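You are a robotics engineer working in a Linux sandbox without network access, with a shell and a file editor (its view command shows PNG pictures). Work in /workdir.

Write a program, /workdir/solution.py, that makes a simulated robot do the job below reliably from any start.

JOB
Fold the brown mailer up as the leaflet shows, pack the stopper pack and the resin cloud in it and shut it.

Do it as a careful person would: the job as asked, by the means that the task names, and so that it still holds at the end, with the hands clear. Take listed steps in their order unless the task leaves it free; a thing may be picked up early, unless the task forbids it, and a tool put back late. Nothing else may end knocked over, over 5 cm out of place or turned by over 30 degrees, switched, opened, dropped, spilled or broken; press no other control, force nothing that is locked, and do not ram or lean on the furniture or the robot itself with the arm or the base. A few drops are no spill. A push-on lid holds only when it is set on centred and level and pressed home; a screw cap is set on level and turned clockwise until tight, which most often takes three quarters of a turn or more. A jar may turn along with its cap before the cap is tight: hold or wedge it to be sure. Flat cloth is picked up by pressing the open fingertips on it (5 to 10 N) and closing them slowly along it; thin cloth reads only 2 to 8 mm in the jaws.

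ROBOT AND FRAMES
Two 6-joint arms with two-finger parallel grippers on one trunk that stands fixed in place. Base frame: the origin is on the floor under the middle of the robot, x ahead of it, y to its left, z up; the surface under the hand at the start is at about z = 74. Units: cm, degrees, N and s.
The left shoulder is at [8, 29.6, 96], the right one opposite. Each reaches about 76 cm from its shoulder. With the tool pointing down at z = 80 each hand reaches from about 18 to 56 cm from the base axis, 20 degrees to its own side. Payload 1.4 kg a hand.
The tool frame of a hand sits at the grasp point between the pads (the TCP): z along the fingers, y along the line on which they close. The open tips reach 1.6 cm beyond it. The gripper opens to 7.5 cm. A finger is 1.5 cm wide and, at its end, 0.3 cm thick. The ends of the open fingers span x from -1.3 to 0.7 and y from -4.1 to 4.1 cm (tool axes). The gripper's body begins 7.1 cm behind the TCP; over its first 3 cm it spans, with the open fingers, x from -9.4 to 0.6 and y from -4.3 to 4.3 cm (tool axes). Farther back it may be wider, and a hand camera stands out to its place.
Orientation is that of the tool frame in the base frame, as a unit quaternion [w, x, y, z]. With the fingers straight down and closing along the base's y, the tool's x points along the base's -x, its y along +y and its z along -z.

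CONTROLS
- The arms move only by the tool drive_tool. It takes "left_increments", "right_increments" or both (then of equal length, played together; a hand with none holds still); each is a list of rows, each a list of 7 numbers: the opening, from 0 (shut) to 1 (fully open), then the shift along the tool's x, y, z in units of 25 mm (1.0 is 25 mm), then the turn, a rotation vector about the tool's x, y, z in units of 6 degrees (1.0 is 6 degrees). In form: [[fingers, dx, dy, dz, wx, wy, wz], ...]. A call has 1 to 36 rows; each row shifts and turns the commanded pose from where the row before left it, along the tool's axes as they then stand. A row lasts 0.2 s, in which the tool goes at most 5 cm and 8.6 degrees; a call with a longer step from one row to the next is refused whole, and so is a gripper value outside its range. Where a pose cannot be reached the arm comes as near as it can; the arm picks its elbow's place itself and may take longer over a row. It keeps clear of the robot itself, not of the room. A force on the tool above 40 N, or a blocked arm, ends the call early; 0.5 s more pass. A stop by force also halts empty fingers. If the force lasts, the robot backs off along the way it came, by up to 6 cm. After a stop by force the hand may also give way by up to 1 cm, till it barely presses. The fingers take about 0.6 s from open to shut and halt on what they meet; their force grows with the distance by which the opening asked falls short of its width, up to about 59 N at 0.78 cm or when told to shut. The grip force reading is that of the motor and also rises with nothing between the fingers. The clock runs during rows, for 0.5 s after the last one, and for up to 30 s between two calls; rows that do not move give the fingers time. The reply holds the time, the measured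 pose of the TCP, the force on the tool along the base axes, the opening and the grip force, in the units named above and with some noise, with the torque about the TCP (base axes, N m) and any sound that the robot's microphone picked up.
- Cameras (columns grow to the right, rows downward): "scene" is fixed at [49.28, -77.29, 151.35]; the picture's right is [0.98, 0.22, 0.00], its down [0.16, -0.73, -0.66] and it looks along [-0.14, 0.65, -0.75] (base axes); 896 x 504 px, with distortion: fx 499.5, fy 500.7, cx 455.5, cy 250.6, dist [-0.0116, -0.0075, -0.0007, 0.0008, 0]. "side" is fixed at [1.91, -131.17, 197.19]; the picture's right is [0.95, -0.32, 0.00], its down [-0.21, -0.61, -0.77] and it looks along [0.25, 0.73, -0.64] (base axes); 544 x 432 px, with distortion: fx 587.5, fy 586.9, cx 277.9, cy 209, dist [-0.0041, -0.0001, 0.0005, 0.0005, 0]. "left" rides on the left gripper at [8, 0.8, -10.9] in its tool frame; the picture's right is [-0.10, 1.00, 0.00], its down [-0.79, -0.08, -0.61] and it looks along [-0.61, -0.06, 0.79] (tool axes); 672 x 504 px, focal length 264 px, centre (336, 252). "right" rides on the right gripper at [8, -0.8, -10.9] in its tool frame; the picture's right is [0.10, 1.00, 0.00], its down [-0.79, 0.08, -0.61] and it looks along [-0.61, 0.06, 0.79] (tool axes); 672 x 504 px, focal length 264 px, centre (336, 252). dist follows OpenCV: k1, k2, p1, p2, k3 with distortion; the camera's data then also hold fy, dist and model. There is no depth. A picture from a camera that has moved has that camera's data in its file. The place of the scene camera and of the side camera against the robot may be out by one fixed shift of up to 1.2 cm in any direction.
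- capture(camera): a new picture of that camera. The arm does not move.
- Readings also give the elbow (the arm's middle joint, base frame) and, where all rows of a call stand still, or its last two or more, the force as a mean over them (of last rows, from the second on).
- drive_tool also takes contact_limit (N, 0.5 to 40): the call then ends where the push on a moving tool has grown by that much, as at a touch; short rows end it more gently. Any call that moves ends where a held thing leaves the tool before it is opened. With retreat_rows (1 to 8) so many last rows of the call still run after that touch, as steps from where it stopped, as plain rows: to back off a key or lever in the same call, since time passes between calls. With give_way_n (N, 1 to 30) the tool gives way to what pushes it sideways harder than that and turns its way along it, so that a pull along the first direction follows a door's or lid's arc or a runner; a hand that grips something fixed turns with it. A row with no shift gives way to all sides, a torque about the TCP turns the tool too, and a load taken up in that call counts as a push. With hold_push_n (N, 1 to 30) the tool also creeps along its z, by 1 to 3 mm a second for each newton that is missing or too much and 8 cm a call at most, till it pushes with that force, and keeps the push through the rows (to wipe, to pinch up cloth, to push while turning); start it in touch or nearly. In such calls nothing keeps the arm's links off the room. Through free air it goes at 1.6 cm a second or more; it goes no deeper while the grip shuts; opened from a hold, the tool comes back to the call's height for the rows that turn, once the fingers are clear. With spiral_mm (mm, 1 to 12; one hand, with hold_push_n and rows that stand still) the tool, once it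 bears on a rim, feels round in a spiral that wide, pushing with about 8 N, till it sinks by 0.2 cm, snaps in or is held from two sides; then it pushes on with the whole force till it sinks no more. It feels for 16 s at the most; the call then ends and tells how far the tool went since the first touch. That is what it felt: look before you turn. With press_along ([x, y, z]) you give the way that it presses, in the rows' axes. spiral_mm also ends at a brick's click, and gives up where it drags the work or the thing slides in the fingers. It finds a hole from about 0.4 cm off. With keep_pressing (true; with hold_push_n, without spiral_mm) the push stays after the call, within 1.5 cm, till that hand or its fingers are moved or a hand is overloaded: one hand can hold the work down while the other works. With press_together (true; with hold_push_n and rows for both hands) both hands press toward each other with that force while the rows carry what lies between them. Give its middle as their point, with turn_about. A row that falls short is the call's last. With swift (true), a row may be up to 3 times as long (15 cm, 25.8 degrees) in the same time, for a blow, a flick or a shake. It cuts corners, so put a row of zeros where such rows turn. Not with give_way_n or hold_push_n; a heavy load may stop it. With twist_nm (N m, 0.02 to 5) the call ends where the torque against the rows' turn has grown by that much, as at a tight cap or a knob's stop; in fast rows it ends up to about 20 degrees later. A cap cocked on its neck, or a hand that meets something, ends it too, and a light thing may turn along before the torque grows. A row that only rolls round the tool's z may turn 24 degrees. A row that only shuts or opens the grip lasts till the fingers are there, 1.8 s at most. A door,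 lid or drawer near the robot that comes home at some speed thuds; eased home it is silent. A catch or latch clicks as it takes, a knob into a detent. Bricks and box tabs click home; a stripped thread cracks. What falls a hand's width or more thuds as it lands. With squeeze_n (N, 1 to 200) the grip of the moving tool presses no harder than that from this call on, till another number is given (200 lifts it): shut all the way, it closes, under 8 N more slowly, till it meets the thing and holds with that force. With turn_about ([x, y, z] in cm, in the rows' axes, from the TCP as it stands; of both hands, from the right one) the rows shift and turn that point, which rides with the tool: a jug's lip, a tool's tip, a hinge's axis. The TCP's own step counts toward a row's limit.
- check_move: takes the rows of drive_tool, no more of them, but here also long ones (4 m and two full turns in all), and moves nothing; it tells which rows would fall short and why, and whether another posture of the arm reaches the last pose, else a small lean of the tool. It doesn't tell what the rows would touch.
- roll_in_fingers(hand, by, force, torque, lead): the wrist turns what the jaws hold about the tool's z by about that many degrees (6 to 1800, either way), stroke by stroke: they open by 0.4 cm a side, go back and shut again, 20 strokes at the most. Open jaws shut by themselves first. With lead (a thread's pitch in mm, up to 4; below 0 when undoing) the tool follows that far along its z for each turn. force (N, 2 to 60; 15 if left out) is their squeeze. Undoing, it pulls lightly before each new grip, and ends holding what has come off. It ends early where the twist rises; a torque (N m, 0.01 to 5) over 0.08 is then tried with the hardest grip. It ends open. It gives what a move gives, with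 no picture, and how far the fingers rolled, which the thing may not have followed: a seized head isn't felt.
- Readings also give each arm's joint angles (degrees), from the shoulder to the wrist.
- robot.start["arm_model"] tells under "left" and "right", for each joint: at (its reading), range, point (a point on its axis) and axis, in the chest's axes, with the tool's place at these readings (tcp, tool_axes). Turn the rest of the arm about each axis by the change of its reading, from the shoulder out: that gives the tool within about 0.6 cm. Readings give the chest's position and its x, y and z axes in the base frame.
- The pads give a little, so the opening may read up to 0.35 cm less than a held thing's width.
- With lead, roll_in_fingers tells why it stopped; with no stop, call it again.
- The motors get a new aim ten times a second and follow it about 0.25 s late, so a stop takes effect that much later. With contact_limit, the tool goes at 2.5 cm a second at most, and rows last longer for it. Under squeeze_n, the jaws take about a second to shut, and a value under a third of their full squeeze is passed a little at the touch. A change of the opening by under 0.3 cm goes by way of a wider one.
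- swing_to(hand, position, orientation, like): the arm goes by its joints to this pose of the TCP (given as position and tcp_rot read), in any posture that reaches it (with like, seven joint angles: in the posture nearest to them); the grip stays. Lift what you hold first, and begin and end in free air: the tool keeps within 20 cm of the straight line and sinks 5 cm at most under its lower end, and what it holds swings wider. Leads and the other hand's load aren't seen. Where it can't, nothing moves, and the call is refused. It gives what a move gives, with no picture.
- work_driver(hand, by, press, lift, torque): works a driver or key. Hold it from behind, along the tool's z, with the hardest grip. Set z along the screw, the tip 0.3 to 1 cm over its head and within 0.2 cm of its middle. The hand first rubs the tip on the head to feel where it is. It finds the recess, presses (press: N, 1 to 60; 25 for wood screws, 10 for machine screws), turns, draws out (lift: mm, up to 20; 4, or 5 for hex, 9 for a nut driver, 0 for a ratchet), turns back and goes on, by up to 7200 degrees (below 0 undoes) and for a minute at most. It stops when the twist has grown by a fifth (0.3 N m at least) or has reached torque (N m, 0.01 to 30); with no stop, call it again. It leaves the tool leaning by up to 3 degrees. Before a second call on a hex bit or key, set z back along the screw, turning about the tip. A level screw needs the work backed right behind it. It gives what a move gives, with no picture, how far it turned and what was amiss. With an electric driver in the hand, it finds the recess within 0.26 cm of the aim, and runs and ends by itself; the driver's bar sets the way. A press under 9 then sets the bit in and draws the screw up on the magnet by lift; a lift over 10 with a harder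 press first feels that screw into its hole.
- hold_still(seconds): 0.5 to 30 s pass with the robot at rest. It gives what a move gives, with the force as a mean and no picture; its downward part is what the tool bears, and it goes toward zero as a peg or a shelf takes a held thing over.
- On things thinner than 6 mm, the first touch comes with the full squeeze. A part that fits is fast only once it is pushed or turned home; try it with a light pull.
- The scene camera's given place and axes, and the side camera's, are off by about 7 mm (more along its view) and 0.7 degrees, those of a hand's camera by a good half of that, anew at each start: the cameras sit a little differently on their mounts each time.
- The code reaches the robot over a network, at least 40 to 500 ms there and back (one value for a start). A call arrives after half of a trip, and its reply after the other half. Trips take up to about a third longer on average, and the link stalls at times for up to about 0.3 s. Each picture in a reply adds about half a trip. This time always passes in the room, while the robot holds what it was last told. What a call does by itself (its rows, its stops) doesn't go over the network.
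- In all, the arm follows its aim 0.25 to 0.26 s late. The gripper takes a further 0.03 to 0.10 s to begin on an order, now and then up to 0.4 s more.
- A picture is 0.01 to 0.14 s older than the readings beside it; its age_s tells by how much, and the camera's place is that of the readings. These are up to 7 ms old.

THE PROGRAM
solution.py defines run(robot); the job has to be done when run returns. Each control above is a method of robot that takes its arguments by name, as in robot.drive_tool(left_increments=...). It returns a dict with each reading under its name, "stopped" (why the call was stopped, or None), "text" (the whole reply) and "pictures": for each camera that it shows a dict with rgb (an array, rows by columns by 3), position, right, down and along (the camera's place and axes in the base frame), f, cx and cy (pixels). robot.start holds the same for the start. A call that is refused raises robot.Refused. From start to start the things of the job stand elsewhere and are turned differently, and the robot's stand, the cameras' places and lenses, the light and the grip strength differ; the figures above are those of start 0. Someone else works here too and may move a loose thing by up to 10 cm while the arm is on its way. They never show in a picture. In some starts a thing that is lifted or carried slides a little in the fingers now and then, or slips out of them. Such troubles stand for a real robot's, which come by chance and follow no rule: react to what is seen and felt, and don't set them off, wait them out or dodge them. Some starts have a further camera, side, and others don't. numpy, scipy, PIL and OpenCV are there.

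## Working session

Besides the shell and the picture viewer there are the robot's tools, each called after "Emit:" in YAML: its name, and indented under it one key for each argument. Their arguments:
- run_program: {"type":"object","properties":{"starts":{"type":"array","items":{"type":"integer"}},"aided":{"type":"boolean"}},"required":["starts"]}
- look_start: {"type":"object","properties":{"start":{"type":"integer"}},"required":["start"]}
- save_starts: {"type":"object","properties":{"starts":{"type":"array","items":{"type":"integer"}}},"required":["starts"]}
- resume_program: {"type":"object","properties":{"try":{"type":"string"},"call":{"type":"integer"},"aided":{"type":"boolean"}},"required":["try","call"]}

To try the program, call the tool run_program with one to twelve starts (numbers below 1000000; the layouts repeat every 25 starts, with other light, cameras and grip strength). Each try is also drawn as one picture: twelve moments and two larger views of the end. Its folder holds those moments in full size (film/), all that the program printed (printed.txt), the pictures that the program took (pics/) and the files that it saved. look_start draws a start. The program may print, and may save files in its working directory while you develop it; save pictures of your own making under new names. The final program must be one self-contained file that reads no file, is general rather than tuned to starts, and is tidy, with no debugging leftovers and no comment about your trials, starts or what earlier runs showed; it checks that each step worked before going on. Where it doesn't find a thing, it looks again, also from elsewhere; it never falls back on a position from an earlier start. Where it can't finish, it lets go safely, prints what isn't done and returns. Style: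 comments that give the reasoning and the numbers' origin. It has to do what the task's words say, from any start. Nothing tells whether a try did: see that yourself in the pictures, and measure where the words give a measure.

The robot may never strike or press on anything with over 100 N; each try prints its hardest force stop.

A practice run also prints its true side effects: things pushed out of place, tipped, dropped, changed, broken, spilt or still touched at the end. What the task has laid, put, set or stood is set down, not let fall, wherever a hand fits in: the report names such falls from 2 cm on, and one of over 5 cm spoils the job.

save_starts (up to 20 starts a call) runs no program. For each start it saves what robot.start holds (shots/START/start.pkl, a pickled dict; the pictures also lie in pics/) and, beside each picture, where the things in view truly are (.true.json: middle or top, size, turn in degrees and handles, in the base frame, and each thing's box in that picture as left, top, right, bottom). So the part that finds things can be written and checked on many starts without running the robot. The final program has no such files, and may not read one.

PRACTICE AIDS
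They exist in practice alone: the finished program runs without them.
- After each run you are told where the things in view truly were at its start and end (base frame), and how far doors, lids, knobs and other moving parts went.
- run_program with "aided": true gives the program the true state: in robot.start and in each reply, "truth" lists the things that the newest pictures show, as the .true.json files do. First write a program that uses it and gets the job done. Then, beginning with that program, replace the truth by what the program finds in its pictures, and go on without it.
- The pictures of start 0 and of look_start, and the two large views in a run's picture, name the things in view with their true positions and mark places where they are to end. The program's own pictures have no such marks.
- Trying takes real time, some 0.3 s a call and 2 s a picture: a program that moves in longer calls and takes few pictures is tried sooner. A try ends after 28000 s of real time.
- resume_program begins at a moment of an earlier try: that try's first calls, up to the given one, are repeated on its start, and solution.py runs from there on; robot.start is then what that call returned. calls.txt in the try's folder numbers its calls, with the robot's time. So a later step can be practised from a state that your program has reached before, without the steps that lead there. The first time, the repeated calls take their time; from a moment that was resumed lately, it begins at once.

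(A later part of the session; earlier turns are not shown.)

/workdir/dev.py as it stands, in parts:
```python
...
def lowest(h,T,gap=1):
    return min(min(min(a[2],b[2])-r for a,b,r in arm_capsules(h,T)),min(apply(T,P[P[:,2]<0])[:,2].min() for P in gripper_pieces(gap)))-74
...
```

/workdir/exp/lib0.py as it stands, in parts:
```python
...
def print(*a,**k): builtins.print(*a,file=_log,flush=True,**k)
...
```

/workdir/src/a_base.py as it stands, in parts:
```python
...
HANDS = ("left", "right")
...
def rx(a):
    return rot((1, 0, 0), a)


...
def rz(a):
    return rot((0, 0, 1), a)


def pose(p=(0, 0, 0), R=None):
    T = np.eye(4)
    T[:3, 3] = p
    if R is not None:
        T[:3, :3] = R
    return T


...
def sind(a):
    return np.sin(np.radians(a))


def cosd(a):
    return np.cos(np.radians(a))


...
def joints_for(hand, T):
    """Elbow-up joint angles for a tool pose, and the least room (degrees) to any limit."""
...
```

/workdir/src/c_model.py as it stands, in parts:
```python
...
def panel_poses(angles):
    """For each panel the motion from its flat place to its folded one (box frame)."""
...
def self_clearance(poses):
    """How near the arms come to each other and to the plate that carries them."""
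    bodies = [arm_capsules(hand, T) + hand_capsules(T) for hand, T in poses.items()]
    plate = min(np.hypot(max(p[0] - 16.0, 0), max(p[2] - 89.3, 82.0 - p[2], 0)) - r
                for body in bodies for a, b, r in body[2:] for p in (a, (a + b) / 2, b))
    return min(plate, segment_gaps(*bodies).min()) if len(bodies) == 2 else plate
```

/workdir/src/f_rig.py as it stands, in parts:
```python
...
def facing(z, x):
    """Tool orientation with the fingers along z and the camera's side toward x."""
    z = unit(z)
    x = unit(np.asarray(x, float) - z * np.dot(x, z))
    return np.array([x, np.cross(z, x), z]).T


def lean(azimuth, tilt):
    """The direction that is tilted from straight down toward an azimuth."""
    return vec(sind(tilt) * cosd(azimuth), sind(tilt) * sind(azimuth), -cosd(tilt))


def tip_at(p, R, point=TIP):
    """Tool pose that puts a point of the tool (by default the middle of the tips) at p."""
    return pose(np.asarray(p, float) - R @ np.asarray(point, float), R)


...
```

```bash
cd /workdir && cat sim show; ls exp runs | head -60
```

```text
#!/usr/bin/env python3
# my own rough physics model with the robot's API: ./sim [k=v ...]; runs solution.py; frames -> v/frames.pkl
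import os,sys,pickle,numpy as np,mujoco,time
os.chdir('/workdir/v'); ns={}; exec(compile(open('/workdir/solution.py').read(),'solution.py','exec'),ns); globals().update(ns)
O=dict(x=44,y=0,yaw=-90,seed=0,err=0.0,v=1,mu=1.0,k=1.0,cc=.45,load='',save='',ang='',lim=178)
for a in sys.argv[1:]:
    k,v=a.split('=',1); O[k]=v if isinstance(O.get(k),str) else float(v)
rng=np.random.default_rng(int(O['seed']))
f=lambda a:' '.join(f'{x:.6g}' for x in np.ravel(a)); m_=lambda a:f(np.array(a)/100)
assets=[]
def mesh(name,P,extra=''):
    assets.append(f'<mesh name="{name}" vertex="{m_(P)}"/>'); return f'<geom name="{name}" type="mesh" mesh="{name}" {extra}/>'
LEN=dict(front=17.2,back=17.2,lid=15.4,tuck=14.4,front_ear=5.8,back_ear=5.8,wing=9.3,outer=10.3,top=9.6,inner=9.5)
def panel(n):
    par,at,out,ol,_=PANELS[n]; ol=ol.copy()
    if 'ear' in n: ol[:2,1]*=5.4/5.32
    P=np.array([(*p,z) for p in ol for z in (0,BOARD)]); s=f'<body name="{n}">'
    if par is None: s+='<freejoint name="box"/>'
    else:
        k=.0128*LEN[n.rstrip('LR')]*O['k']
        s+=f'<joint name="{n}" pos="{m_(at)}" axis="{out[1]} {-out[0]} 0" stiffness="{k}" damping="{k*.04}" frictionloss="{k*.04}" solreffriction=".004 1" solimpfriction=".999 .9999 .001" armature="1e-5" range="-60 {O["lim"]}" solreflimit=".004 1"/>'
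    s+=mesh(n,P,f'density="160" friction="{O["cc"]}"')
    return s+''.join(panel(c) for c in PANELS if PANELS[c][0]==n)+'</body>'
KP=JOINT_STIFFNESS; FR=[.5,1,.9,.2,.12,.08]
def arm(h):
    pos=[ARM_BASE[h],(2,0,0),(0,0,26.4),(24.5,0,6),(7.4,0,0),(0,0,0)]; ax=['0 0 1','0 1 0','0 1 0','0 1 0','0 0 1','1 0 0']; s=''; H=h[0].upper()
    for i in range(6): s+=f'<body pos="{m_(pos[i])}" gravcomp="1"><inertial pos="0 0 0" mass=".5" diaginertia="1e-3 1e-3 1e-3"/><joint name="{h}{i}" axis="{ax[i]}" stiffness="{KP[i]}" damping="{KP[i]*.1}" frictionloss="{FR[i]}" solreffriction=".004 1" solimpfriction=".999 .9999 .001" armature=".005"/>'
    c='contype="2" conaffinity="1" density="500"'
    s+=f'<body name="{h}" gravcomp="1" pos="{m_(-TOOL_AT_ZERO@WRIST_IN_TOOL)}" xyaxes="{f(TOOL_AT_ZERO.T[:2])}">'
    G_=gripper_pieces(0); s+=mesh(H+'palm',G_[0],c)+mesh(H+'motor',G_[1],c)+mesh(H+'cam',block((6.8,10),(-2.2,2.2),(-13.4,-10.2)),c)+mesh(H+'rod',block((-1.5,7),(-.8,.8),(-12.6,-11)),c)
    for k,sg in enumerate((-1,1)):
        s+=f'<body gravcomp="1"><joint name="{h}f{k}" type="slide" axis="0 {sg} 0" damping="60" armature=".5" range="0 .0375" solreflimit=".004 1"/>'+''.join(mesh(f'{H}f{"-+"[k]}{j}',G_[2+4*k+j],c+f' priority="1" friction="{O["mu"]}" solref=".006 1"') for j in range(4))+'</body>'
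    return s+'</body>'*7
ITEMS={'pack':(4,2.25,1),'cloud':(4.1,2.4,.9)}
body=panel('floor')+arm('left')+arm('right')+''.join(f'<body name="{n}" pos="{m_((40,-40+80*i,74+s[2]))}"><freejoint name="{n}"/>'+mesh(n,block(*[(-a,a) for a in s]),'mass=".04" friction=".4"')+'</body>' for i,(n,s) in enumerate(ITEMS.items()))
xml=f'''<mujoco><option timestep=".002" integrator="implicitfast" cone="elliptic" impratio="30" noslip_iterations="2"/><default><geom solref=".004 1" solimp=".99 .999 .0005"/></default><asset>{"".join(assets)}</asset>
<worldbody><geom name="table" type="plane" size="2 2 1" pos="0 0 .74" friction=".4" priority="0"/>{body}</worldbody>
<equality>{"".join(f'<joint joint1="{h}f0" joint2="{h}f1" solref=".004 1"/>' for h in HANDS)}</equality>
<actuator>{"".join(f'<position name="{h}" joint="{h}f0" kp="30000" forcerange="-118 118"/>' for h in HANDS)}</actuator></mujoco>'''
M=mujoco.MjModel.from_xml_string(xml); D=mujoco.MjData(M)
adr=lambda n:M.joint(n).qposadr[0]
CA=np.array([adr(n) for n in CREASES]); QA={h:np.array([adr(f'{h}{i}') for i in range(6)]) for h in HANDS}
def bodyT(n): b=D.body(n); return pose(b.xpos*100,b.xmat.reshape(3,3))
class Fake:
    Refused=RuntimeError
    def __init__(s):
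        s.T=dict(PARK); s.g={h:7.5 for h in HANDS}; s.go=dict(s.g); s.rest=np.zeros(len(CA)); s.lock=np.zeros(len(CA),bool); s.off={h:np.zeros(6) for h in HANDS}
        D.qpos[:7]=(O['x']/100,O['y']/100,.74,cosd(O['yaw']/2),0,0,sind(O['yaw']/2)); s.frames=[]; s.touch={}; s.peak=np.zeros(len(CA)); s.sq={h:59 for h in HANDS}
        for h in HANDS: D.qpos[QA[h]]=np.radians(joints_for(h,s.T[h])[0]); D.qpos[[adr(h+'f0'),adr(h+'f1')]]=.0375
        for a in filter(None,O['ang'].split(',')):
            n,v=a.split(':')
            for i,c in enumerate(CREASES):
                if n in (c,c.rstrip('LR')): s.rest[i]=float(v); D.qpos[CA[i]]=np.radians(float(v))
        if O['load']: d,D.qpos[:],ns['BLOB']=pickle.load(open(f'st_{O["load"]}.pkl','rb')); s.__dict__.update(d)
        s.frames=[]; s.q={h:np.radians(joints_for(h,s.T[h])[0]) for h in HANDS}; s.text=[]
        s.go_row({},.2); s.start=s.reply()
    def wrench(s,h):
        F=np.zeros(3); b=np.zeros(6); H=h[0].upper()
        for i in range(D.ncon):
            c=D.contact[i]; n1,n2=M.geom(c.geom1).name,M.geom(c.geom2).name
            if H in (n1[0],n2[0]):
                mujoco.mj_contactForce(M,D,i,b); F+=b[:3]@c.frame.reshape(3,3)*(1 if n2[0]==H else -1)
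                k=n1+':'+n2 if n1[0]==H else n2+':'+n1
                if b[0]>.05: s.touch[k]=max(s.touch.get(k,0),b[0])
        return F
    def go_row(s,new,dur):
        q0=dict(s.q)
        for h,T in new.items():
            s.off[h]=s.off[h]*.98+np.linalg.norm(T[:3,3]-s.T[h][:3,3])**.5*.15*rng.normal(size=6)*O['err']*vec(1,1,.7,2,2,2)
            s.T[h]=T; s.q[h]=np.radians(np.clip(joints_for(h,nudged(T,s.off[h]))[0],JOINT_LOW-2,JOINT_HIGH+2))
        n=int(dur/.02+.5)
        for k in range(n):
            for h in HANDS:
                M.qpos_spring[QA[h]]=q0[h]+(s.q[h]-q0[h])*(k+1)/n
                s.go[h]+=np.clip(s.g[h]-s.go[h],-.25,.25); D.actuator(h).ctrl=(s.go[h] if s.go[h]>.01 else -.6)/200; M.actuator(h).forcerange[0]=-2*s.sq[h]
            a=np.degrees(D.qpos[CA]); r=s.rest
            up=a>r+10; r[:]=np.where(up,np.maximum(r,.55*(a-10)),r); r+=np.where(up,np.maximum(.65*(a-10)-r,0),0)*.02/8
            r[:]=np.minimum(r,a+O.get('rev',14)); r[s.lock]=90; M.qpos_spring[CA]=np.radians(r)
            for S,sg in (('L',-1),('R',1)):
                i=[CREASES.index(c+S) for c in ('outer','top','inner')]
                if not s.lock[i[0]] and a[i].sum()>262 and abs(a[i[0]]-90)<6: s.lock[i]=True; M.jnt_stiffness[[M.joint(CREASES[j]).id for j in i]]*=8; s.text.append('sound: click')
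            mujoco.mj_step(M,D,10)
            if k%3==0:
                for h in HANDS:
                    if np.linalg.norm(s.wrench(h))>42: s.text.append('OVERLOAD '+h)
        s.frames.append((G.n+1,D.geom_xpos.copy()*100,D.geom_xmat.copy()))
    def reply(s):
        r={'stopped':None,'text':'\n'.join(['clock']+sorted(set(s.text))),'clock':round(D.time,1)}; s.text=[]
        for h in HANDS:
            T=nudged(bodyT(h),-s.off[h]); x,y,z,w=Rotation.from_matrix(T[:3,:3]).as_quat()
            r.update({h+'_position':T[:3,3],h+'_tcp_rot':[w,x,y,z],h+'_force':s.wrench(h),h+'_wrist_torque':[0,0,0],h+'_finger_gap':round(D.qpos[adr(h+'f0')]*200,2),h+'_grip_force':round(-D.actuator(h).force[0]/2,1)})
        B=bodyT('floor'); c=apply(B,(0,0,.15))
        r['truth']=[dict(name='brown mailer',centre=c.round(1).tolist(),yaw=round(atan2d(B[1,0],B[0,0])),tilt=round(np.degrees(np.arccos(min(B[2,2],1)))))]+[dict(name=n,now=a) for n,a in zip(CREASES,np.degrees(D.qpos[CA]))]
        r['truth']+=[dict(name=k,centre=bodyT(n)[:3,3],yaw=atan2d(*bodyT(n)[1::-1,0])) for k,n in (('stopper pack','pack'),('resin cloud','cloud'))]
        G.touch=s.touch; return r
    def drive_tool(s,**k):
        hs=[h for h in HANDS if h+'_increments' in k]; s.touch={}
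        for h in hs: s.sq[h]=min(k.get('squeeze_n',s.sq[h]),59)
        for rows in zip(*[k[h+'_increments'] for h in hs]):
            new={}; dur=.2
            for h,row in zip(hs,np.array(rows)):
                if not row[1:].round(6).any(): dur=max(dur,abs(s.go[h]-row[0]*7.5)/12)
                s.g[h]=row[0]*7.5; new[h]=s.T[h]@pose(row[1:4]*2.5,from_rotvec(row[4:]*6))
                assert np.linalg.norm(row[1:4])<=2 and np.linalg.norm(row[4:])*6<=8.6
            s.go_row(new,dur)
        s.go_row({},.6); return s.reply()
    def hold_still(s,seconds): s.touch={}; s.go_row({},seconds); return s.reply()
    def swing_to(s,hand,position,orientation):
        s.go_row({hand:tool_pose({hand+'_position':position,hand+'_tcp_rot':orientation},hand)},2); s.go_row({},.5); return s.reply()
def look(rig,camera,**k):
    B=bodyT('floor'); rig.est.assume_box(B,.05,.2)
    for n,a in zip(CREASES,np.degrees(D.qpos[CA])): rig.est.assume(n,a+rng.normal()*O['err']*8,1)
    return True
Rig.look=look; Rig.picture=lambda *a,**k:None
ns['log']=print; G.dry=True; G.verbose=O['v']>0; G.O=O
_ck=checkpoint
def ck(obj,name):
    if O['err']==0:
        _ck(obj,name); pickle.dump(({k:v for k,v in R.__dict__.items() if k!='frames'},D.qpos.copy(),open(f'ck_{name}.pkl','rb').read()),open(f'st_{name}.pkl','wb'))
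ns['checkpoint']=ck
R=Fake()
for i in np.nonzero(R.lock)[0]: M.jnt_stiffness[M.joint(CREASES[i]).id]=1
t=time.time()
try: run(R)
finally:
    geo=[(i,M.geom(i).name,M.mesh_vert[M.mesh_vertadr[k]:][:M.mesh_vertnum[k]]*100) for i,k in enumerate(M.geom_dataid) if k>=0]
    pickle.dump((geo,R.frames,O),open('frames.pkl','wb')); print('sim',round(D.time),'s in',round(time.time()-t))
#!/usr/bin/env python3
# show az,el[,scale,u,v,z] call[.share] ... : frames of the local model
import sys,pickle,numpy as np,cv2
from scipy.spatial import ConvexHull
geo,fr,O=pickle.load(open('/workdir/v/frames.pkl','rb'))
ims=[];W,H=330,260
hull={i:ConvexHull(V).simplices for i,_,V in geo}
c,s=np.cos(np.radians(O['yaw'])),np.sin(np.radians(O['yaw'])); RB=np.array([[c,-s,0],[s,c,0],[0,0,1]])
for a in sys.argv[1:]:
    if ',' in a:
        p=list(map(float,a.split(','))); az,el,k,*ctr=p+[0,0,8,0,0,8][len(p):]; az,el=np.radians([az,el])
        d=np.array([np.cos(el)*np.cos(az),np.cos(el)*np.sin(az),-np.sin(el)]); r=np.array([np.sin(az),-np.cos(az),0]); C=np.array([r,np.cross(d,r),d]); continue
    n=int(float(a)); F=[x for x in fr if x[0]==n]; _,xp,xm=F[int((float(a)-n)*len(F)) if '.' in a else -1]
    im=np.full((H,W,3),235,np.uint8); Z=np.full((H,W),1e9); ID=np.zeros((H,W),np.uint8); yy,xx=np.mgrid[:H,:W]
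    for i,name,V in geo:
        P=(((V@xm[i].reshape(3,3).T+xp[i])-(O['x'],O['y'],74))@RB-ctr)@C.T*k+(W/2,H/2,0)
        col=np.array({'L':(200,120,90),'R':(90,170,90)}.get(name[0],(170,60,130) if name in('pack','cloud') else (70,130,230) if 'ear' in name or 'wing' in name else (120,170,210)))
        for t in hull[i]:
            T=P[t]; nn=np.cross(T[1]-T[0],T[2]-T[0]); nn/=np.linalg.norm(nn)+1e-12
            if abs(nn[2])<.03: continue
            m=np.zeros((H,W),np.uint8); cv2.fillConvexPoly(m,(T[:,:2]*16).astype(np.int32),1,8,4); m=m>0
            z=np.clip(T[0,2]-(nn[0]*(xx[m]-T[0,0])+nn[1]*(yy[m]-T[0,1]))/nn[2],T[:,2].min(),T[:,2].max()); b=z<Z[m]; m[m]=b; Z[m]=z[b]; ID[m]=i+1
            im[m]=col*(.5+.5*abs(nn@(.3,.5,.81)))
    im[(ID!=np.roll(ID,1,0))|(ID!=np.roll(ID,1,1))]//=2
    cv2.putText(im,a,(4,14),0,.45,(0,0,0)); im[:,0]=im[0]=0; ims.append(im)
n=min(len(ims),3); ims+=[ims[0]*0]*(-len(ims)%n)
cv2.imwrite('/workdir/v/a.png',np.vstack([np.hstack(ims[i:i+n]) for i in range(0,len(ims),n)]))
exp:
dbg.py
e1.py
e2.py
lib0.py

runs:
003_start0
004_start0
005_start0
006_start0
007_start0
008_start0
009_start0
010_start0
011_start4
012_start4
013_start4
014_start4
015_start4
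016_start4
017_start4
018_start4
019_start18
020_start18
021_start4
022_start4
023_start4
024_start4
025_start4
026_start4
027_start4
```

View /workdir/start0/pics/000_scene.png

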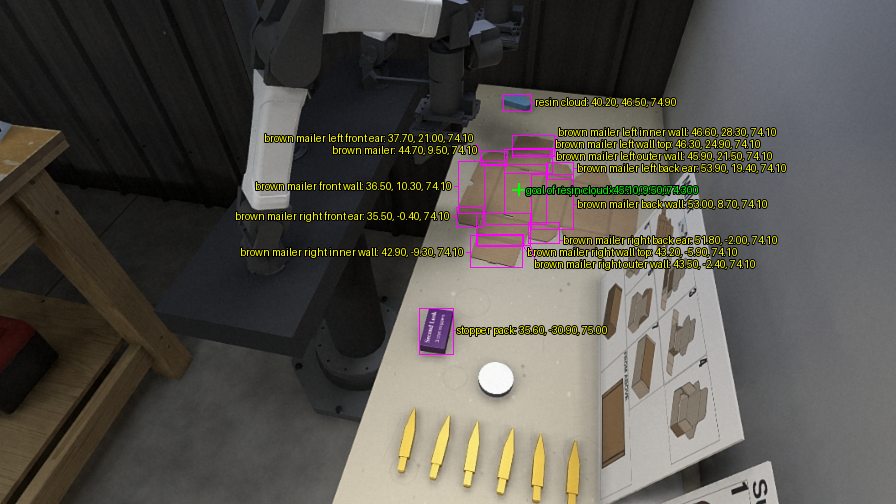

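```bash
cd /workdir && ls runs/027_start4 runs/027_start4/film v | head -120; cat shots/4/pics/*scene.true.json | head -c 2500
```

```text
runs/027_start4:
calls.txt
ck_f.pkl
f055_left.jpg
film
film.png
log.txt
moves.pkl
p055_left.jpg
p060_side.jpg
p062_side.jpg
p064_side.jpg
p069_side.jpg
p071_side.jpg
p073_side.jpg
p075_side.jpg
p077_side.jpg
p079_side.jpg
p086_side.jpg
p088_side.jpg
p090_side.jpg
p092_side.jpg
p097_side.jpg
p100_side.jpg
pics
printed.txt
solution.py

runs/027_start4/film:
00_82s.png
01_98s.png
02_105s.png
03_121s.png
04_128s.png
05_144s.png
06_152s.png
07_176s.png
08_187s.png
09_212s.png
10_227s.png
11_246s.png

v:
a.jpg
a.png
b.png
cal.pkl
ck_edge.pkl
ck_f.pkl
frames.pkl
leaf.png
m0.jpg
m1.jpg
m2.jpg
moves.pkl
st_f.pkl
{"time_s": 0.0, "things": [{"name": "brown mailer", "centre": [40.7, -0.4, 74.1], "size": [17.6, 10.3, 0.3], "yaw": -73.0, "tilt": 0, "foot_top_z": [74.0, 74.3], "box": [361, 221, 451, 294]}, {"name": "stopper pack", "centre": [37.9, -25.5, 75.0], "size": [8.0, 4.5, 2.0], "yaw": -40.0, "tilt": 0, "foot_top_z": [74.0, 76.0], "box": [397, 337, 452, 380]}, {"name": "brown mailer inside", "top": [41.1, -0.3, 74.3], "size": [13.2, 7.6], "yaw": -73.0}, {"name": "resin cloud", "centre": [49.7, 21.4, 74.9], "size": [8.2, 4.8, 1.8], "yaw": 58.0, "tilt": 0, "foot_top_z": [74.0, 75.8], "box": [410, 167, 434, 195]}, {"name": "brown mailer left front ear", "centre": [29.7, 7.4, 74.1], "handles": [[29.6, 9.1, 74.1]], "moves": "turns", "axis": [0.95, 0.3, 0.0], "pivot": [30.2, 5.2, 74.1], "now": -0.0, "shut_open": [90.0, 0.0], "box": [330, 230, 360, 253]}, {"name": "brown mailer left wall top", "centre": [36.1, 14.3, 74.1], "moves": "turns", "axis": [0.95, 0.3, 0.0], "pivot": [36.2, 14.0, 74.1], "now": -0.0, "shut_open": [90.0, 0.0], "box": [346, 204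, 387, 223]}, {"name": "brown mailer left inner wall", "centre": [35.1, 17.6, 74.1], "handles": [[34.4, 19.8, 74.1]], "moves": "turns", "axis": [0.95, 0.3, 0.0], "pivot": [36.0, 14.6, 74.1], "now": -0.0, "shut_open": [90.0, 0.0], "box": [335, 190, 385, 221]}, {"name": "brown mailer left outer wall", "centre": [37.1, 11.0, 74.1], "moves": "turns", "axis": [0.95, 0.3, 0.0], "pivot": [38.1, 8.0, 74.1], "now": -0.0, "shut_open": [90.0, 0.0], "box": [346, 205, 404, 241]}, {"name": "brown mailer left back ear", "centre": [45.3, 12.3, 74.1], "handles": [[44.4, 13.8, 74.1]], "moves": "turns", "axis": [0.95, 0.3, 0.0], "pivot": [46.2, 10.2, 74.1], "now": 0.0, "shut_open": [90.0, 0.0], "box": [395, 202, 429, 221]}, {"name": "brown mailer front wall", "centre": [32.8, -2.9, 74.1], "moves": "turns", "axis": [-0.3, 0.95, 0.0], "pivot": [35.8, -2.0, 74.1], "now": 0.0, "shut_open": [90.0, 0.0], "box": [333, 241, 405, 309]}, {"name": "brown mailer right front ear", "centre": [36.1, -13.1, 74.1], "handles": [[37.0, -14.6, 74.1]], "moves": "turns", "axis": [-0.95, -0.3, 0.0], "pivot": [35.3, -11.0, 74.1], "now": -0.0, "shut_open": [90.0, 0.0], "box": [376, 294, 416, 322]}, {"name": "brown mailer back wall", "centre": [48.7, 2.0, 74.1], "moves": "turns", "axis": [0.3, -0.95, 0.0], "pivot": [45.6, 1.1, 74.1], "now": -0.0, "shut_open": [90.0, 0.0], "box": [405, 210, 478, 271]}, {"name": "brown mailer left lid wing", "centre": [53.4, 14.0, 74.1], 
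```

View /workdir/runs/027_start4/film/05_144s.png

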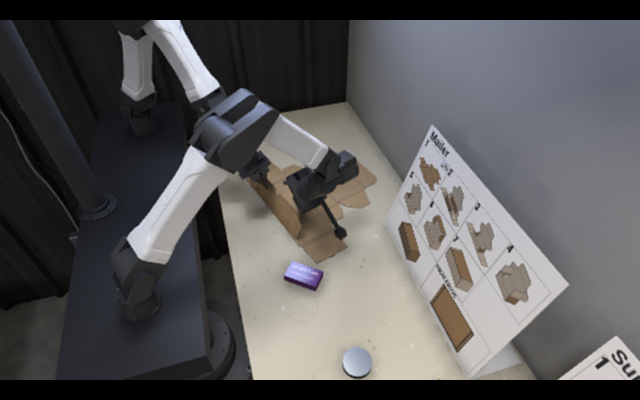

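View /workdir/v/leaf.png

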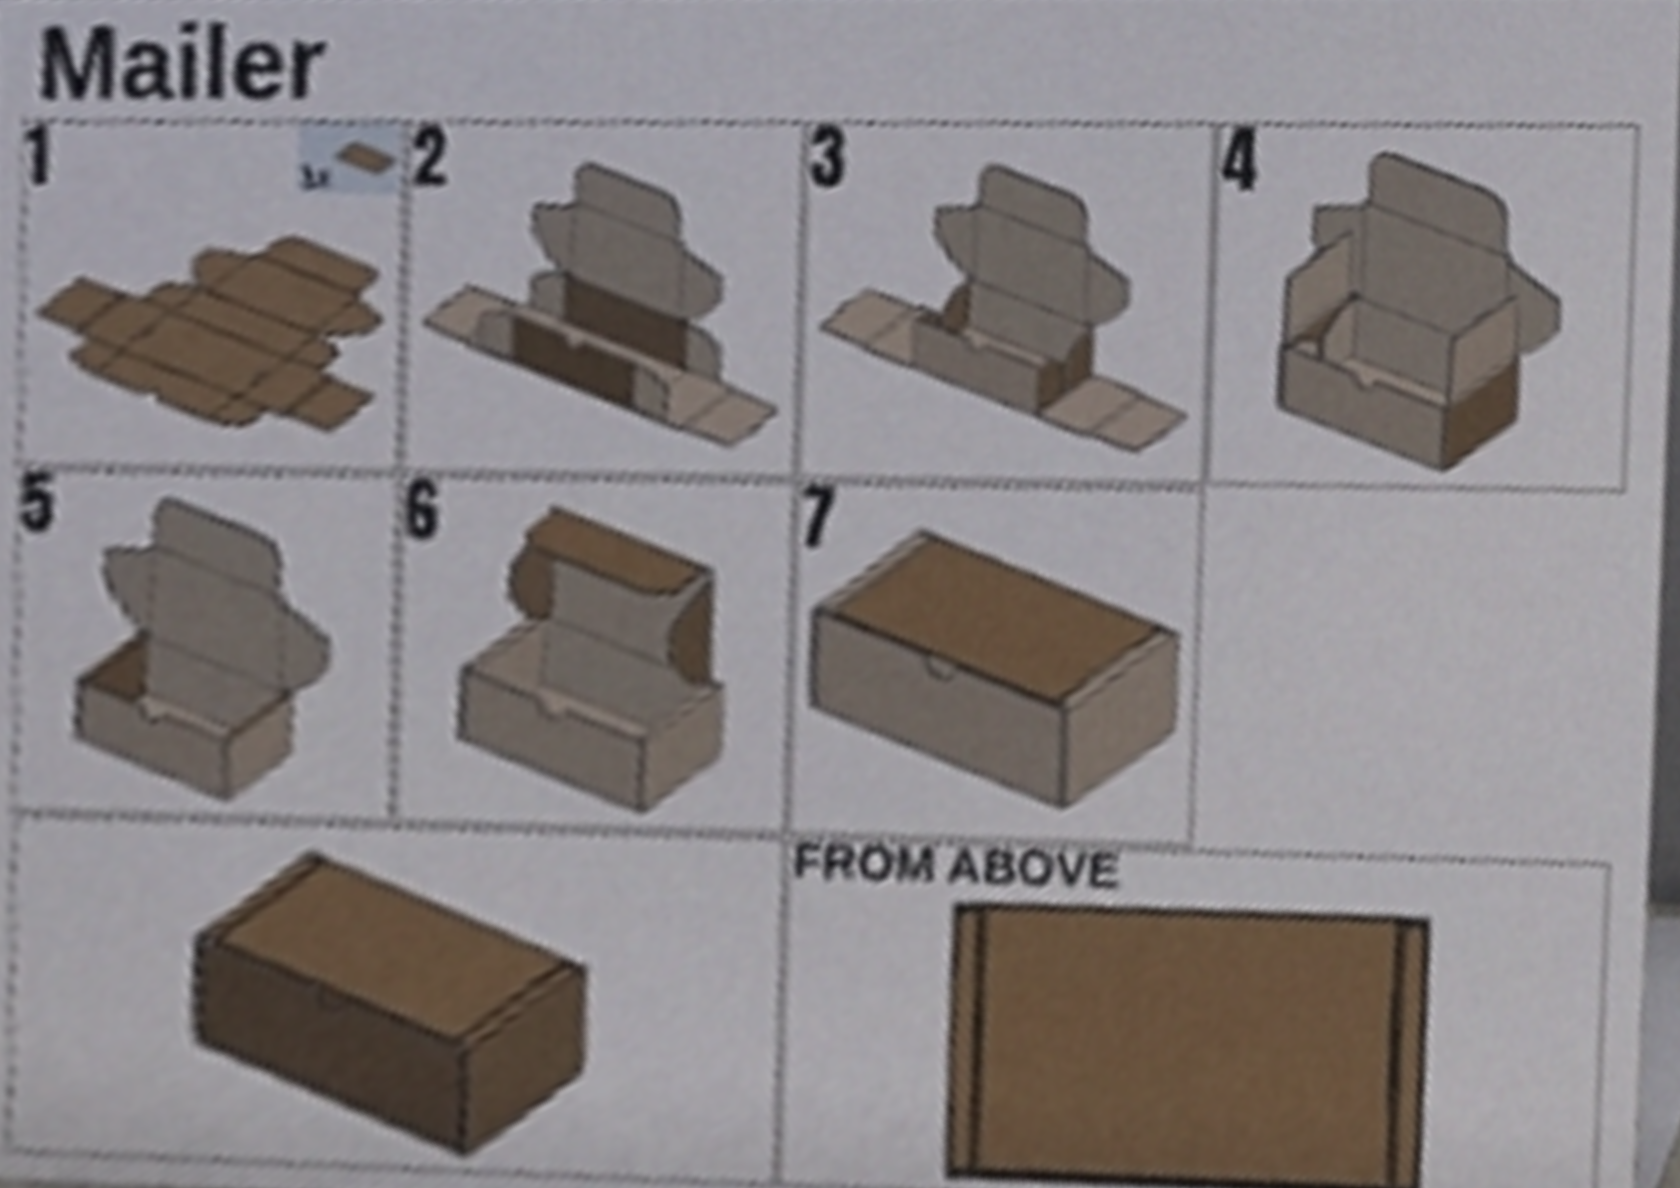

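```bash
cd /workdir && tail -30 runs/021_start4/solution.py | cut -c1-260; cat runs/021_start4/log.txt | cut -c1-200
```

```text
DOWN=np.diag([-1.,1,-1])
def quick_calib(rig,n=5):
    """aided: calibrate on the flat blank"""
    PARK={'left':pose([24,27,97],ry(-10)@DOWN),'right':pose([24,-30,97],ry(-10)@DOWN)}
    v=G.verbose; G.verbose=False
    rig.est.assume_box(true_box(),1,2); rig.move(PARK,4,8); rig.look('scene'); rig.look('side')
    B=rig.est.box()
    for h in HANDS:
        s=-1 if h=='left' else 1
        for p,t,y,r in (((6,0,14),25,0,0),((10,-6,8),10,15,70),((4,6,8),35,-20,-60),((14,0,8),15,-10,-30),((0,0,7),40,10,30))[:n]:
            p=apply(B,(s*p[0],p[1],p[2])); d=p-ARM_BASE[h]
            rig.move({h:tip_at(p,rz(atan2d(d[1],d[0]))@ry(-t)@rx(s*y)@rz(s*r)@DOWN)},4,8); rig.look(h)
        rig.move({h:PARK[h]},4,8)
    G.verbose=v; log('box',rig.est.x[rig.est.at['box']],[len(s) for s in rig.shifts.values()]); tell()
BLOB=b'\x80\x04\x95\xcc\xce\x00\x00\x00\x00\x00\x00(}\x94(\x8c\x05robot\x94N\x8c\x03est\x94}\x94(\x8c\x02at\x94}\x94(\x8c\x04left\x94\x8c\x08builtins\x94\x8c\x05slice\x94\x93\x94K\x00K\x12N\x87\x94R\x94\x8c\x05right\x94h\tK\x12K$N\x87\x94R\x94\x8c\x05scene\x94
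def run(robot):
    rig=Rig(Spy(robot)); restore(rig,BLOB); B=rig.est.box(); h='left'
    R0=facing(lean(0,5),(-1,0,0)); s=np.sign(R0[1,1])   # s: finger that is toward +v
    def P(a,gap,dz=0,v=-4.5,N=0):
        G.pt[h]=(.5,s*gap/2,1.6); return pushing(h,B@tip_at((-3,v,.15+dz),rx(-a)@R0,G.pt[h]),(0,0,-N),G.pt[h])
    rig.move({h:[(P(-3,7.5,5),7.5),P(-3,7.5,1)]})
    rig.move({h:[P(-3,7.5),P(-3.5,7.5,N=12)]},.3); tell()
    rig.move({h:(None,5)},2,squeeze_n=16); tell(); rig.picture(h)
    for a in (0,3,6,10,15,20,30,40,50,60):
        rig.move({h:P(a,6.8,0,-4.7,20)},1,3); rig.picture(h); tell(rig.reply[h+'_grip_force'])
        if rig.reply[h+'_finger_gap']<5.5: break
    rig.move({h:(None,7.5)},1,3); tell()
    rig.move({h:P(a,7.5,4,-4.9)},1,3); tell()
    rig.move({h:P(20,7.5,10,-4.9)},settle=25); rig.picture(h); tell()
    checkpoint(rig,'f')
26 l [-3.12 -4.49  1.37] e [-0.12  0.01  0.22] F [1 0 2] g 7.49
27 l [-3.08 -4.8   0.04] e [0.27 0.79 1.02] F [ 4  4 19] g 7.46
    TRUE  [40.7, -0.4, 74.1] -73.0 0 
28 l [-3.18 -5.03  0.04] e [0.17 0.56 1.02] F [-1 -3 19] g 5.98
    TRUE  [40.3, -0.6, 74.1] -72.0 0 
30 l [-3.36 -5.44 -0.14] e [0.2  0.74 1.39] F [ 1 -5 26] g 5.98
    TRUE 14.4 [40.3, -0.5, 74.1] -72.0 0 front=3
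32 l [-3.32 -5.41 -0.13] e [0.22 0.53 1.31] F [ 1 -3 25] g 5.98
    TRUE 14.6 [40.3, -0.5, 74.1] -72.0 0 front=7
34 l [-3.31 -5.4  -0.1 ] e [0.2  0.3  1.27] F [ 4 -2 23] g 5.98
    TRUE 14.2 [40.3, -0.5, 74.1] -72.0 0 front=9
36 l [-3.21 -5.35 -0.08] e [0.26 0.01 1.25] F [ 1 -3 21] g 5.95
    TRUE 13.9 [40.3, -0.5, 74.1] -72.0 0 front=13
38 l [-3.24 -5.31 -0.07] e [ 0.19 -0.39  1.26] F [ 1 -3 22] g 5.95
    TRUE 13.7 [40.3, -0.5, 74.1] -72.0 0 front=18
40 l [-3.24 -5.23 -0.06] e [ 0.14 -0.73  1.35] F [ 1 -4 19] g 5.95
    TRUE 14.0 [40.3, -0.5, 74.1] -72.0 0 front=23
42 l [-3.21 -5.16 -0.06] e [ 0.11 -1.44  1.7 ] F [-1 -3 18] g 5.95
    TRUE 13.6 [40.3, -0.5, 74.1] -72.0 0 front=33
44 l [-3.23 -5.17 -0.11] e [ 0.09 -2.    2.19] F [ 0 -3 18] g 5.95
    TRUE 13.4 [40.3, -0.5, 74.1] -72.0 0 front=43
!! unreachable 46 left -17.1 [-34.  93. -76. 105. -36.  51.]
46 l [-3.26 -5.2  -0.11] e [ 0.2  -2.08  2.6 ] F [ 6  3 20] g 5.93
    TRUE 12.9 [40.3, -0.5, 74.1] -72.0 0 front=46
!! unreachable 48 left -26.3 [-33.  96. -76. 114. -41.  58.]
48 l [-3.27 -5.5  -0.13] e [ 0.47 -1.81  2.46] F [ 3  1 20] g 5.9
    TRUE 13.5 [40.2, -0.5, 74.1] -73.0 0 front=47
!! unreachable 50 left -26.3 [-33.  96. -76. 114. -41.  58.]
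50 l [-3.4  -6.05  0.24] e [ 0.33 -2.37  2.83] F [ 6  4 22] g 7.36
    TRUE  [40.2, -0.5, 74.2] -73.0 0 front=20
!! unreachable 51 left -34.5 [-33.  90. -76. 122. -46.  57.]
51 l [-3.69 -6.78  3.5 ] e [-0.69 -1.88 -0.65] F [ 5  5 -1] g 7.49
    TRUE  [40.2, -0.4, 74.2] -73.0 0 front=20
!! unreachable 52 left -29.4 [-34.  87. -76. 117. -43.  51.]
52 l [-3.91 -8.52  9.46] e [-0.91 -3.62 -0.69] F [ 3  1 -1] g 7.49
    TRUE  [40.2, -0.4, 74.2] -73.0 0 front=20
CHECKPOINT f call 53 clock 81.8
```

```bash
cd /workdir && cat >> dev.py <<'E'
MU=np.diag([-1.,1,1,1]); MY=np.diag([1.,-1,1,1])
def sd(h,T): return T if h=='right' else MU@T@MY
PL=[(40,0,-90),(44,0,-90),(48,0,-90),(44,7,-90),(46,14,-90),(44,16,-75),(42,20,-65),(44,0,-80),(44,0,-100)]
def table(label,Ts,gap=1,places=None):
    "Ts: right-hand poses in box frame; prints room/plate clearance per placement for both hands"
    s=''
    for h in HANDS:
        s+=' '+h[0]+':'
        lo=99
        for x,y,a in places or PL:
            B=pose((x,y,74),rz(a)); W=[B@sd(h,T) for T in Ts]
            s+=f" {min(joints_for(h,T)[1] for T in W):3.0f}/{min(9,min(self_clearance({h:T}) for T in W)):<2.0f}"; lo=min(lo,min(lowest(h,T,gap) for T in W))
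    print(f'{label:14s}',s,f'low {lo:.1f}')
E
cat > t.py <<'E'
from dev import *
print(PL)
for phi in (35,42,50):
  for a in (45,55,90,125,140):
    T=panel_poses({'back':a})['back']@tip_at((11,7.6,.15),facing((-cosd(phi),-sind(phi),0),(0,-1,0)))
    table(f'grasp {phi} {a}',[T],.3)
for t in (0,20,35):
  for a in (0,45,55,65):
    R=rx(a)@facing(lean(180,t),(1,0,0)); s=-np.sign(R[1,1])
    table(f'pivot {t} {a}',[tip_at((10.3,4.5,.3),R,(.5,s*3.3,1.6))],6.6)
for t in (0,20):
  for a in (0,45,55):
    R=rx(a)@facing(lean(180,t),(-1,0,0)); s=-np.sign(R[1,1])
    table(f'flip {t} {a}',[tip_at((10.3,4.5,.3),R,(-.5,s*3.3,1.6))],6.6)
E
python3 t.py
```

```text
[(40, 0, -90), (44, 0, -90), (48, 0, -90), (44, 7, -90), (46, 14, -90), (44, 16, -75), (42, 20, -65), (44, 0, -80), (44, 0, -100)]
grasp 35 45     l: -20/9  -37/9  -61/9  -40/9  -58/9  -28/9   -6/9   -9/9  -68/9  r: -20/9  -37/9  -61/9  -37/9  -52/9  -101/9  -132/9  -68/9   -9/9  low 0.1
grasp 35 55     l:   3/9  -16/9  -40/9  -21/9  -40/9   -6/9   11/9   21/9  -48/9  r:   3/9  -16/9  -40/9  -15/9  -30/9  -80/9  -111/9  -48/9   21/9  low 0.6
grasp 35 90     l:  34/9   34/9   34/9   27/9   12/9   28/9   31/9   37/9   27/9  r:  34/9   34/9   34/9   37/9   40/9    4/9  -27/9   27/9   37/9  low 1.6
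grasp 35 125    l:  35/9   40/9   39/9   27/9    8/9   28/9   21/5   34/9   27/9  r:  35/9   40/9   39/9   46/9   50/9   42/9   38/9   27/9   34/9  low 0.6
grasp 35 140    l:  13/7   23/9   32/9   27/9    9/9   23/5    7/0    8/6   27/9  r:  13/7   23/9   32/9   21/9   28/9   41/9   36/9   27/9    8/6  low -0.2
grasp 42 45     l: -21/9  -44/9  -68/9  -45/9  -61/9  -28/9   -9/9  -13/9  -73/9  r: -21/9  -44/9  -68/9  -47/9  -66/9  -110/9  -139/9  -73/9  -13/9  low 1.4
grasp 42 55     l:  -6/9  -22/9  -46/9  -24/9  -41/9   -8/9    9/9   11/9  -51/9  r:  -6/9  -22/9  -46/9  -25/9  -43/9  -87/9  -117/9  -51/9   11/9  low 2.1
grasp 42 90     l:  41/9   41/9   41/9   31/9   17/9   32/9   35/9   44/9   30/9  r:  41/9   41/9   41/9   44/9   39/9    0/9  -29/9   30/9   44/9  low 3.5
grasp 42 125    l:  34/9   43/9   42/9   31/9   16/9   30/9   19/5   34/9   30/9  r:  34/9   43/9   42/9   49/9   56/9   45/9   39/9   30/9   34/9  low 2.1
grasp 42 140    l:  15/6   24/9   32/9   30/9   17/9   19/5    3/-0  12/6   30/9  r:  15/6   24/9   32/9   25/9   33/9   42/9   37/9   30/9   12/6  low 1.0
grasp 50 45     l: -28/9  -52/9  -76/9  -50/9  -64/9  -28/9  -13/9  -23/9  -78/9  r: -28/9  -52/9  -76/9  -58/9  -79/9  -119/9  -146/9  -78/9  -23/9  low 2.2
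grasp 50 55     l: -14/9  -29/9  -53/9  -28/9  -43/9  -14/9    7/9   -4/9  -56/9  r: -14/9  -29/9  -53/9  -35/9  -56/9  -96/9  -124/9  -56/9   -4/9  low 2.9
grasp 50 90     l:  48/9   46/9   38/9   34/9   22/9   36/9   39/9   52/9   34/9  r:  48/9   46/9   38/9   51/9   28/9   -5/9  -32/9   34/9   52/9  low 4.2
grasp 50 125    l:  34/9   43/9   43/9   35/9   22/9   29/9   17/6   36/9   34/9  r:  34/9   43/9   43/9   50/9   58/9   46/9   40/9   34/9   36/9  low 2.9
grasp 50 140    l:  18/5   26/9   34/9   28/9   22/9   17/4    2/-0  18/6   33/9  r:  18/5   26/9   34/9   29/9   39/9   43/9   38/9   33/9   18/6  low 1.4
pivot 0 0       l:  30/9    9/9  -12/9   26/9   27/9   41/9   48/9   18/9    0/9  r:  30/9    9/9  -12/9  -13/9  -48/9  -60/9  -77/9    0/9   18/9  low 2.9
pivot 0 45      l:  54/9   57/9   54/9   49/9   40/9   41/9   34/9   55/9   47/9  r:  54/9   57/9   54/9   58/9   38/9   40/9   29/9   47/9   55/9  low 1.5
pivot 0 55      l:  48/8   54/9   51/9   44/9   39/9   34/9   28/8   48/9   44/9  r:  48/8   54/9   51/9   51/9   49/9   51/9   45/9   44/9   48/9  low 1.1
pivot 0 65      l:  32/5   35/9   39/9   23/8   17/9   18/7   16/5   40/9   29/9  r:  32/5   35/9   39/9   45/9   42/9   46/9   42/9   29/9   40/9  low 0.2
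pivot 20 0      l:  49/9   31/9    8/9   41/9   33/9   45/9   48/9   48/9   14/9  r:  49/9   31/9    8/9   15/9  -16/9  -38/9  -60/9   14/9   48/9  low 2.7
pivot 20 45     l:  40/9   49/9   47/9   42/9   33/9   30/9   21/7   47/9   40/9  r:  40/9   49/9   47/9   54/9   58/9   48/9   43/9   40/9   47/9  low 1.4
pivot 20 55     l:  31/6   36/9   42/9   30/9   32/9   22/7   14/3   38/9   38/9  r:  31/6   36/9   42/9   45/9   54/9   45/9   40/9   38/9   38/9  low 1.0
pivot 20 65     l:  10/4   16/7   23/9    9/7   10/8   -2/4  -12/0   18/6   18/9  r:  10/4   16/7   23/9   26/8   39/9   38/9   38/9   18/9   18/6  low -0.0
pivot 35 0      l:  49/9   43/9   20/9   37/9   27/9   39/9   42/9   57/9   20/9  r:  49/9   43/9   20/9   33/9    6/9  -25/9  -50/9   20/9   57/9  low 2.4
pivot 35 45     l:  35/9   44/9   43/9   37/9   27/9   28/9   18/5   39/9   36/9  r:  35/9   44/9   43/9   50/9   54/9   45/9   40/9   36/9   39/9  low 1.2
pivot 35 55     l:  20/6   27/9   34/9   26/9   27/9   16/6    4/2   23/8   35/9  r:  20/6   27/9   34/9   32/9   43/9   42/9   38/9   35/9   23/8  low 0.6
pivot 35 65     l:  -1/4    8/8   16/9    5/7   12/9   -8/3  -23/-1   4/5   15/9  r:  -1/4    8/8   16/9   15/8   27/9   31/9   36/9   15/9    4/5  low -0.3
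flip 0 0        l:   7/9    9/9    7/9   17/9   26/9   15/9   12/9   -1/9   14/9  r:   7/9    9/9    7/9    2/9  -17/9  -39/9  -60/9   14/9   -1/9  low 2.9
flip 0 45       l:   6/9    9/9   11/9   17/9   26/9   15/9   10/7   -3/9   18/9  r:   6/9    9/9   11/9    1/9   -4/9    9/9   15/9   18/9   -3/9  low 1.5
flip 0 55       l:   8/7   11/9   13/9   18/9   26/9   16/7   12/3    0/9   20/9  r:   8/7   11/9   13/9    4/9   -1/9   12/9   17/9   20/9    0/9  low 1.1
flip 20 0       l:  14/9   15/9   16/9   24/9   32/9   23/9   21/9    5/9   19/9  r:  14/9   15/9   16/9    7/9    0/9  -24/9  -50/9   19/9    5/9  low 1.9
flip 20 45      l:  15/9   16/9   18/9   24/9   33/9   23/9   20/5    7/9   25/9  r:  15/9   16/9   18/9   10/9    5/9   15/9   20/9   25/9    7/9  low 0.0
flip 20 55      l:  17/8   18/9   19/9   25/9   33/9   20/7    8/2   10/9   25/9  r:  17/8   18/9   19/9   12/9    8/9   17/9   21/9   25/9   10/9  low -0.6
```

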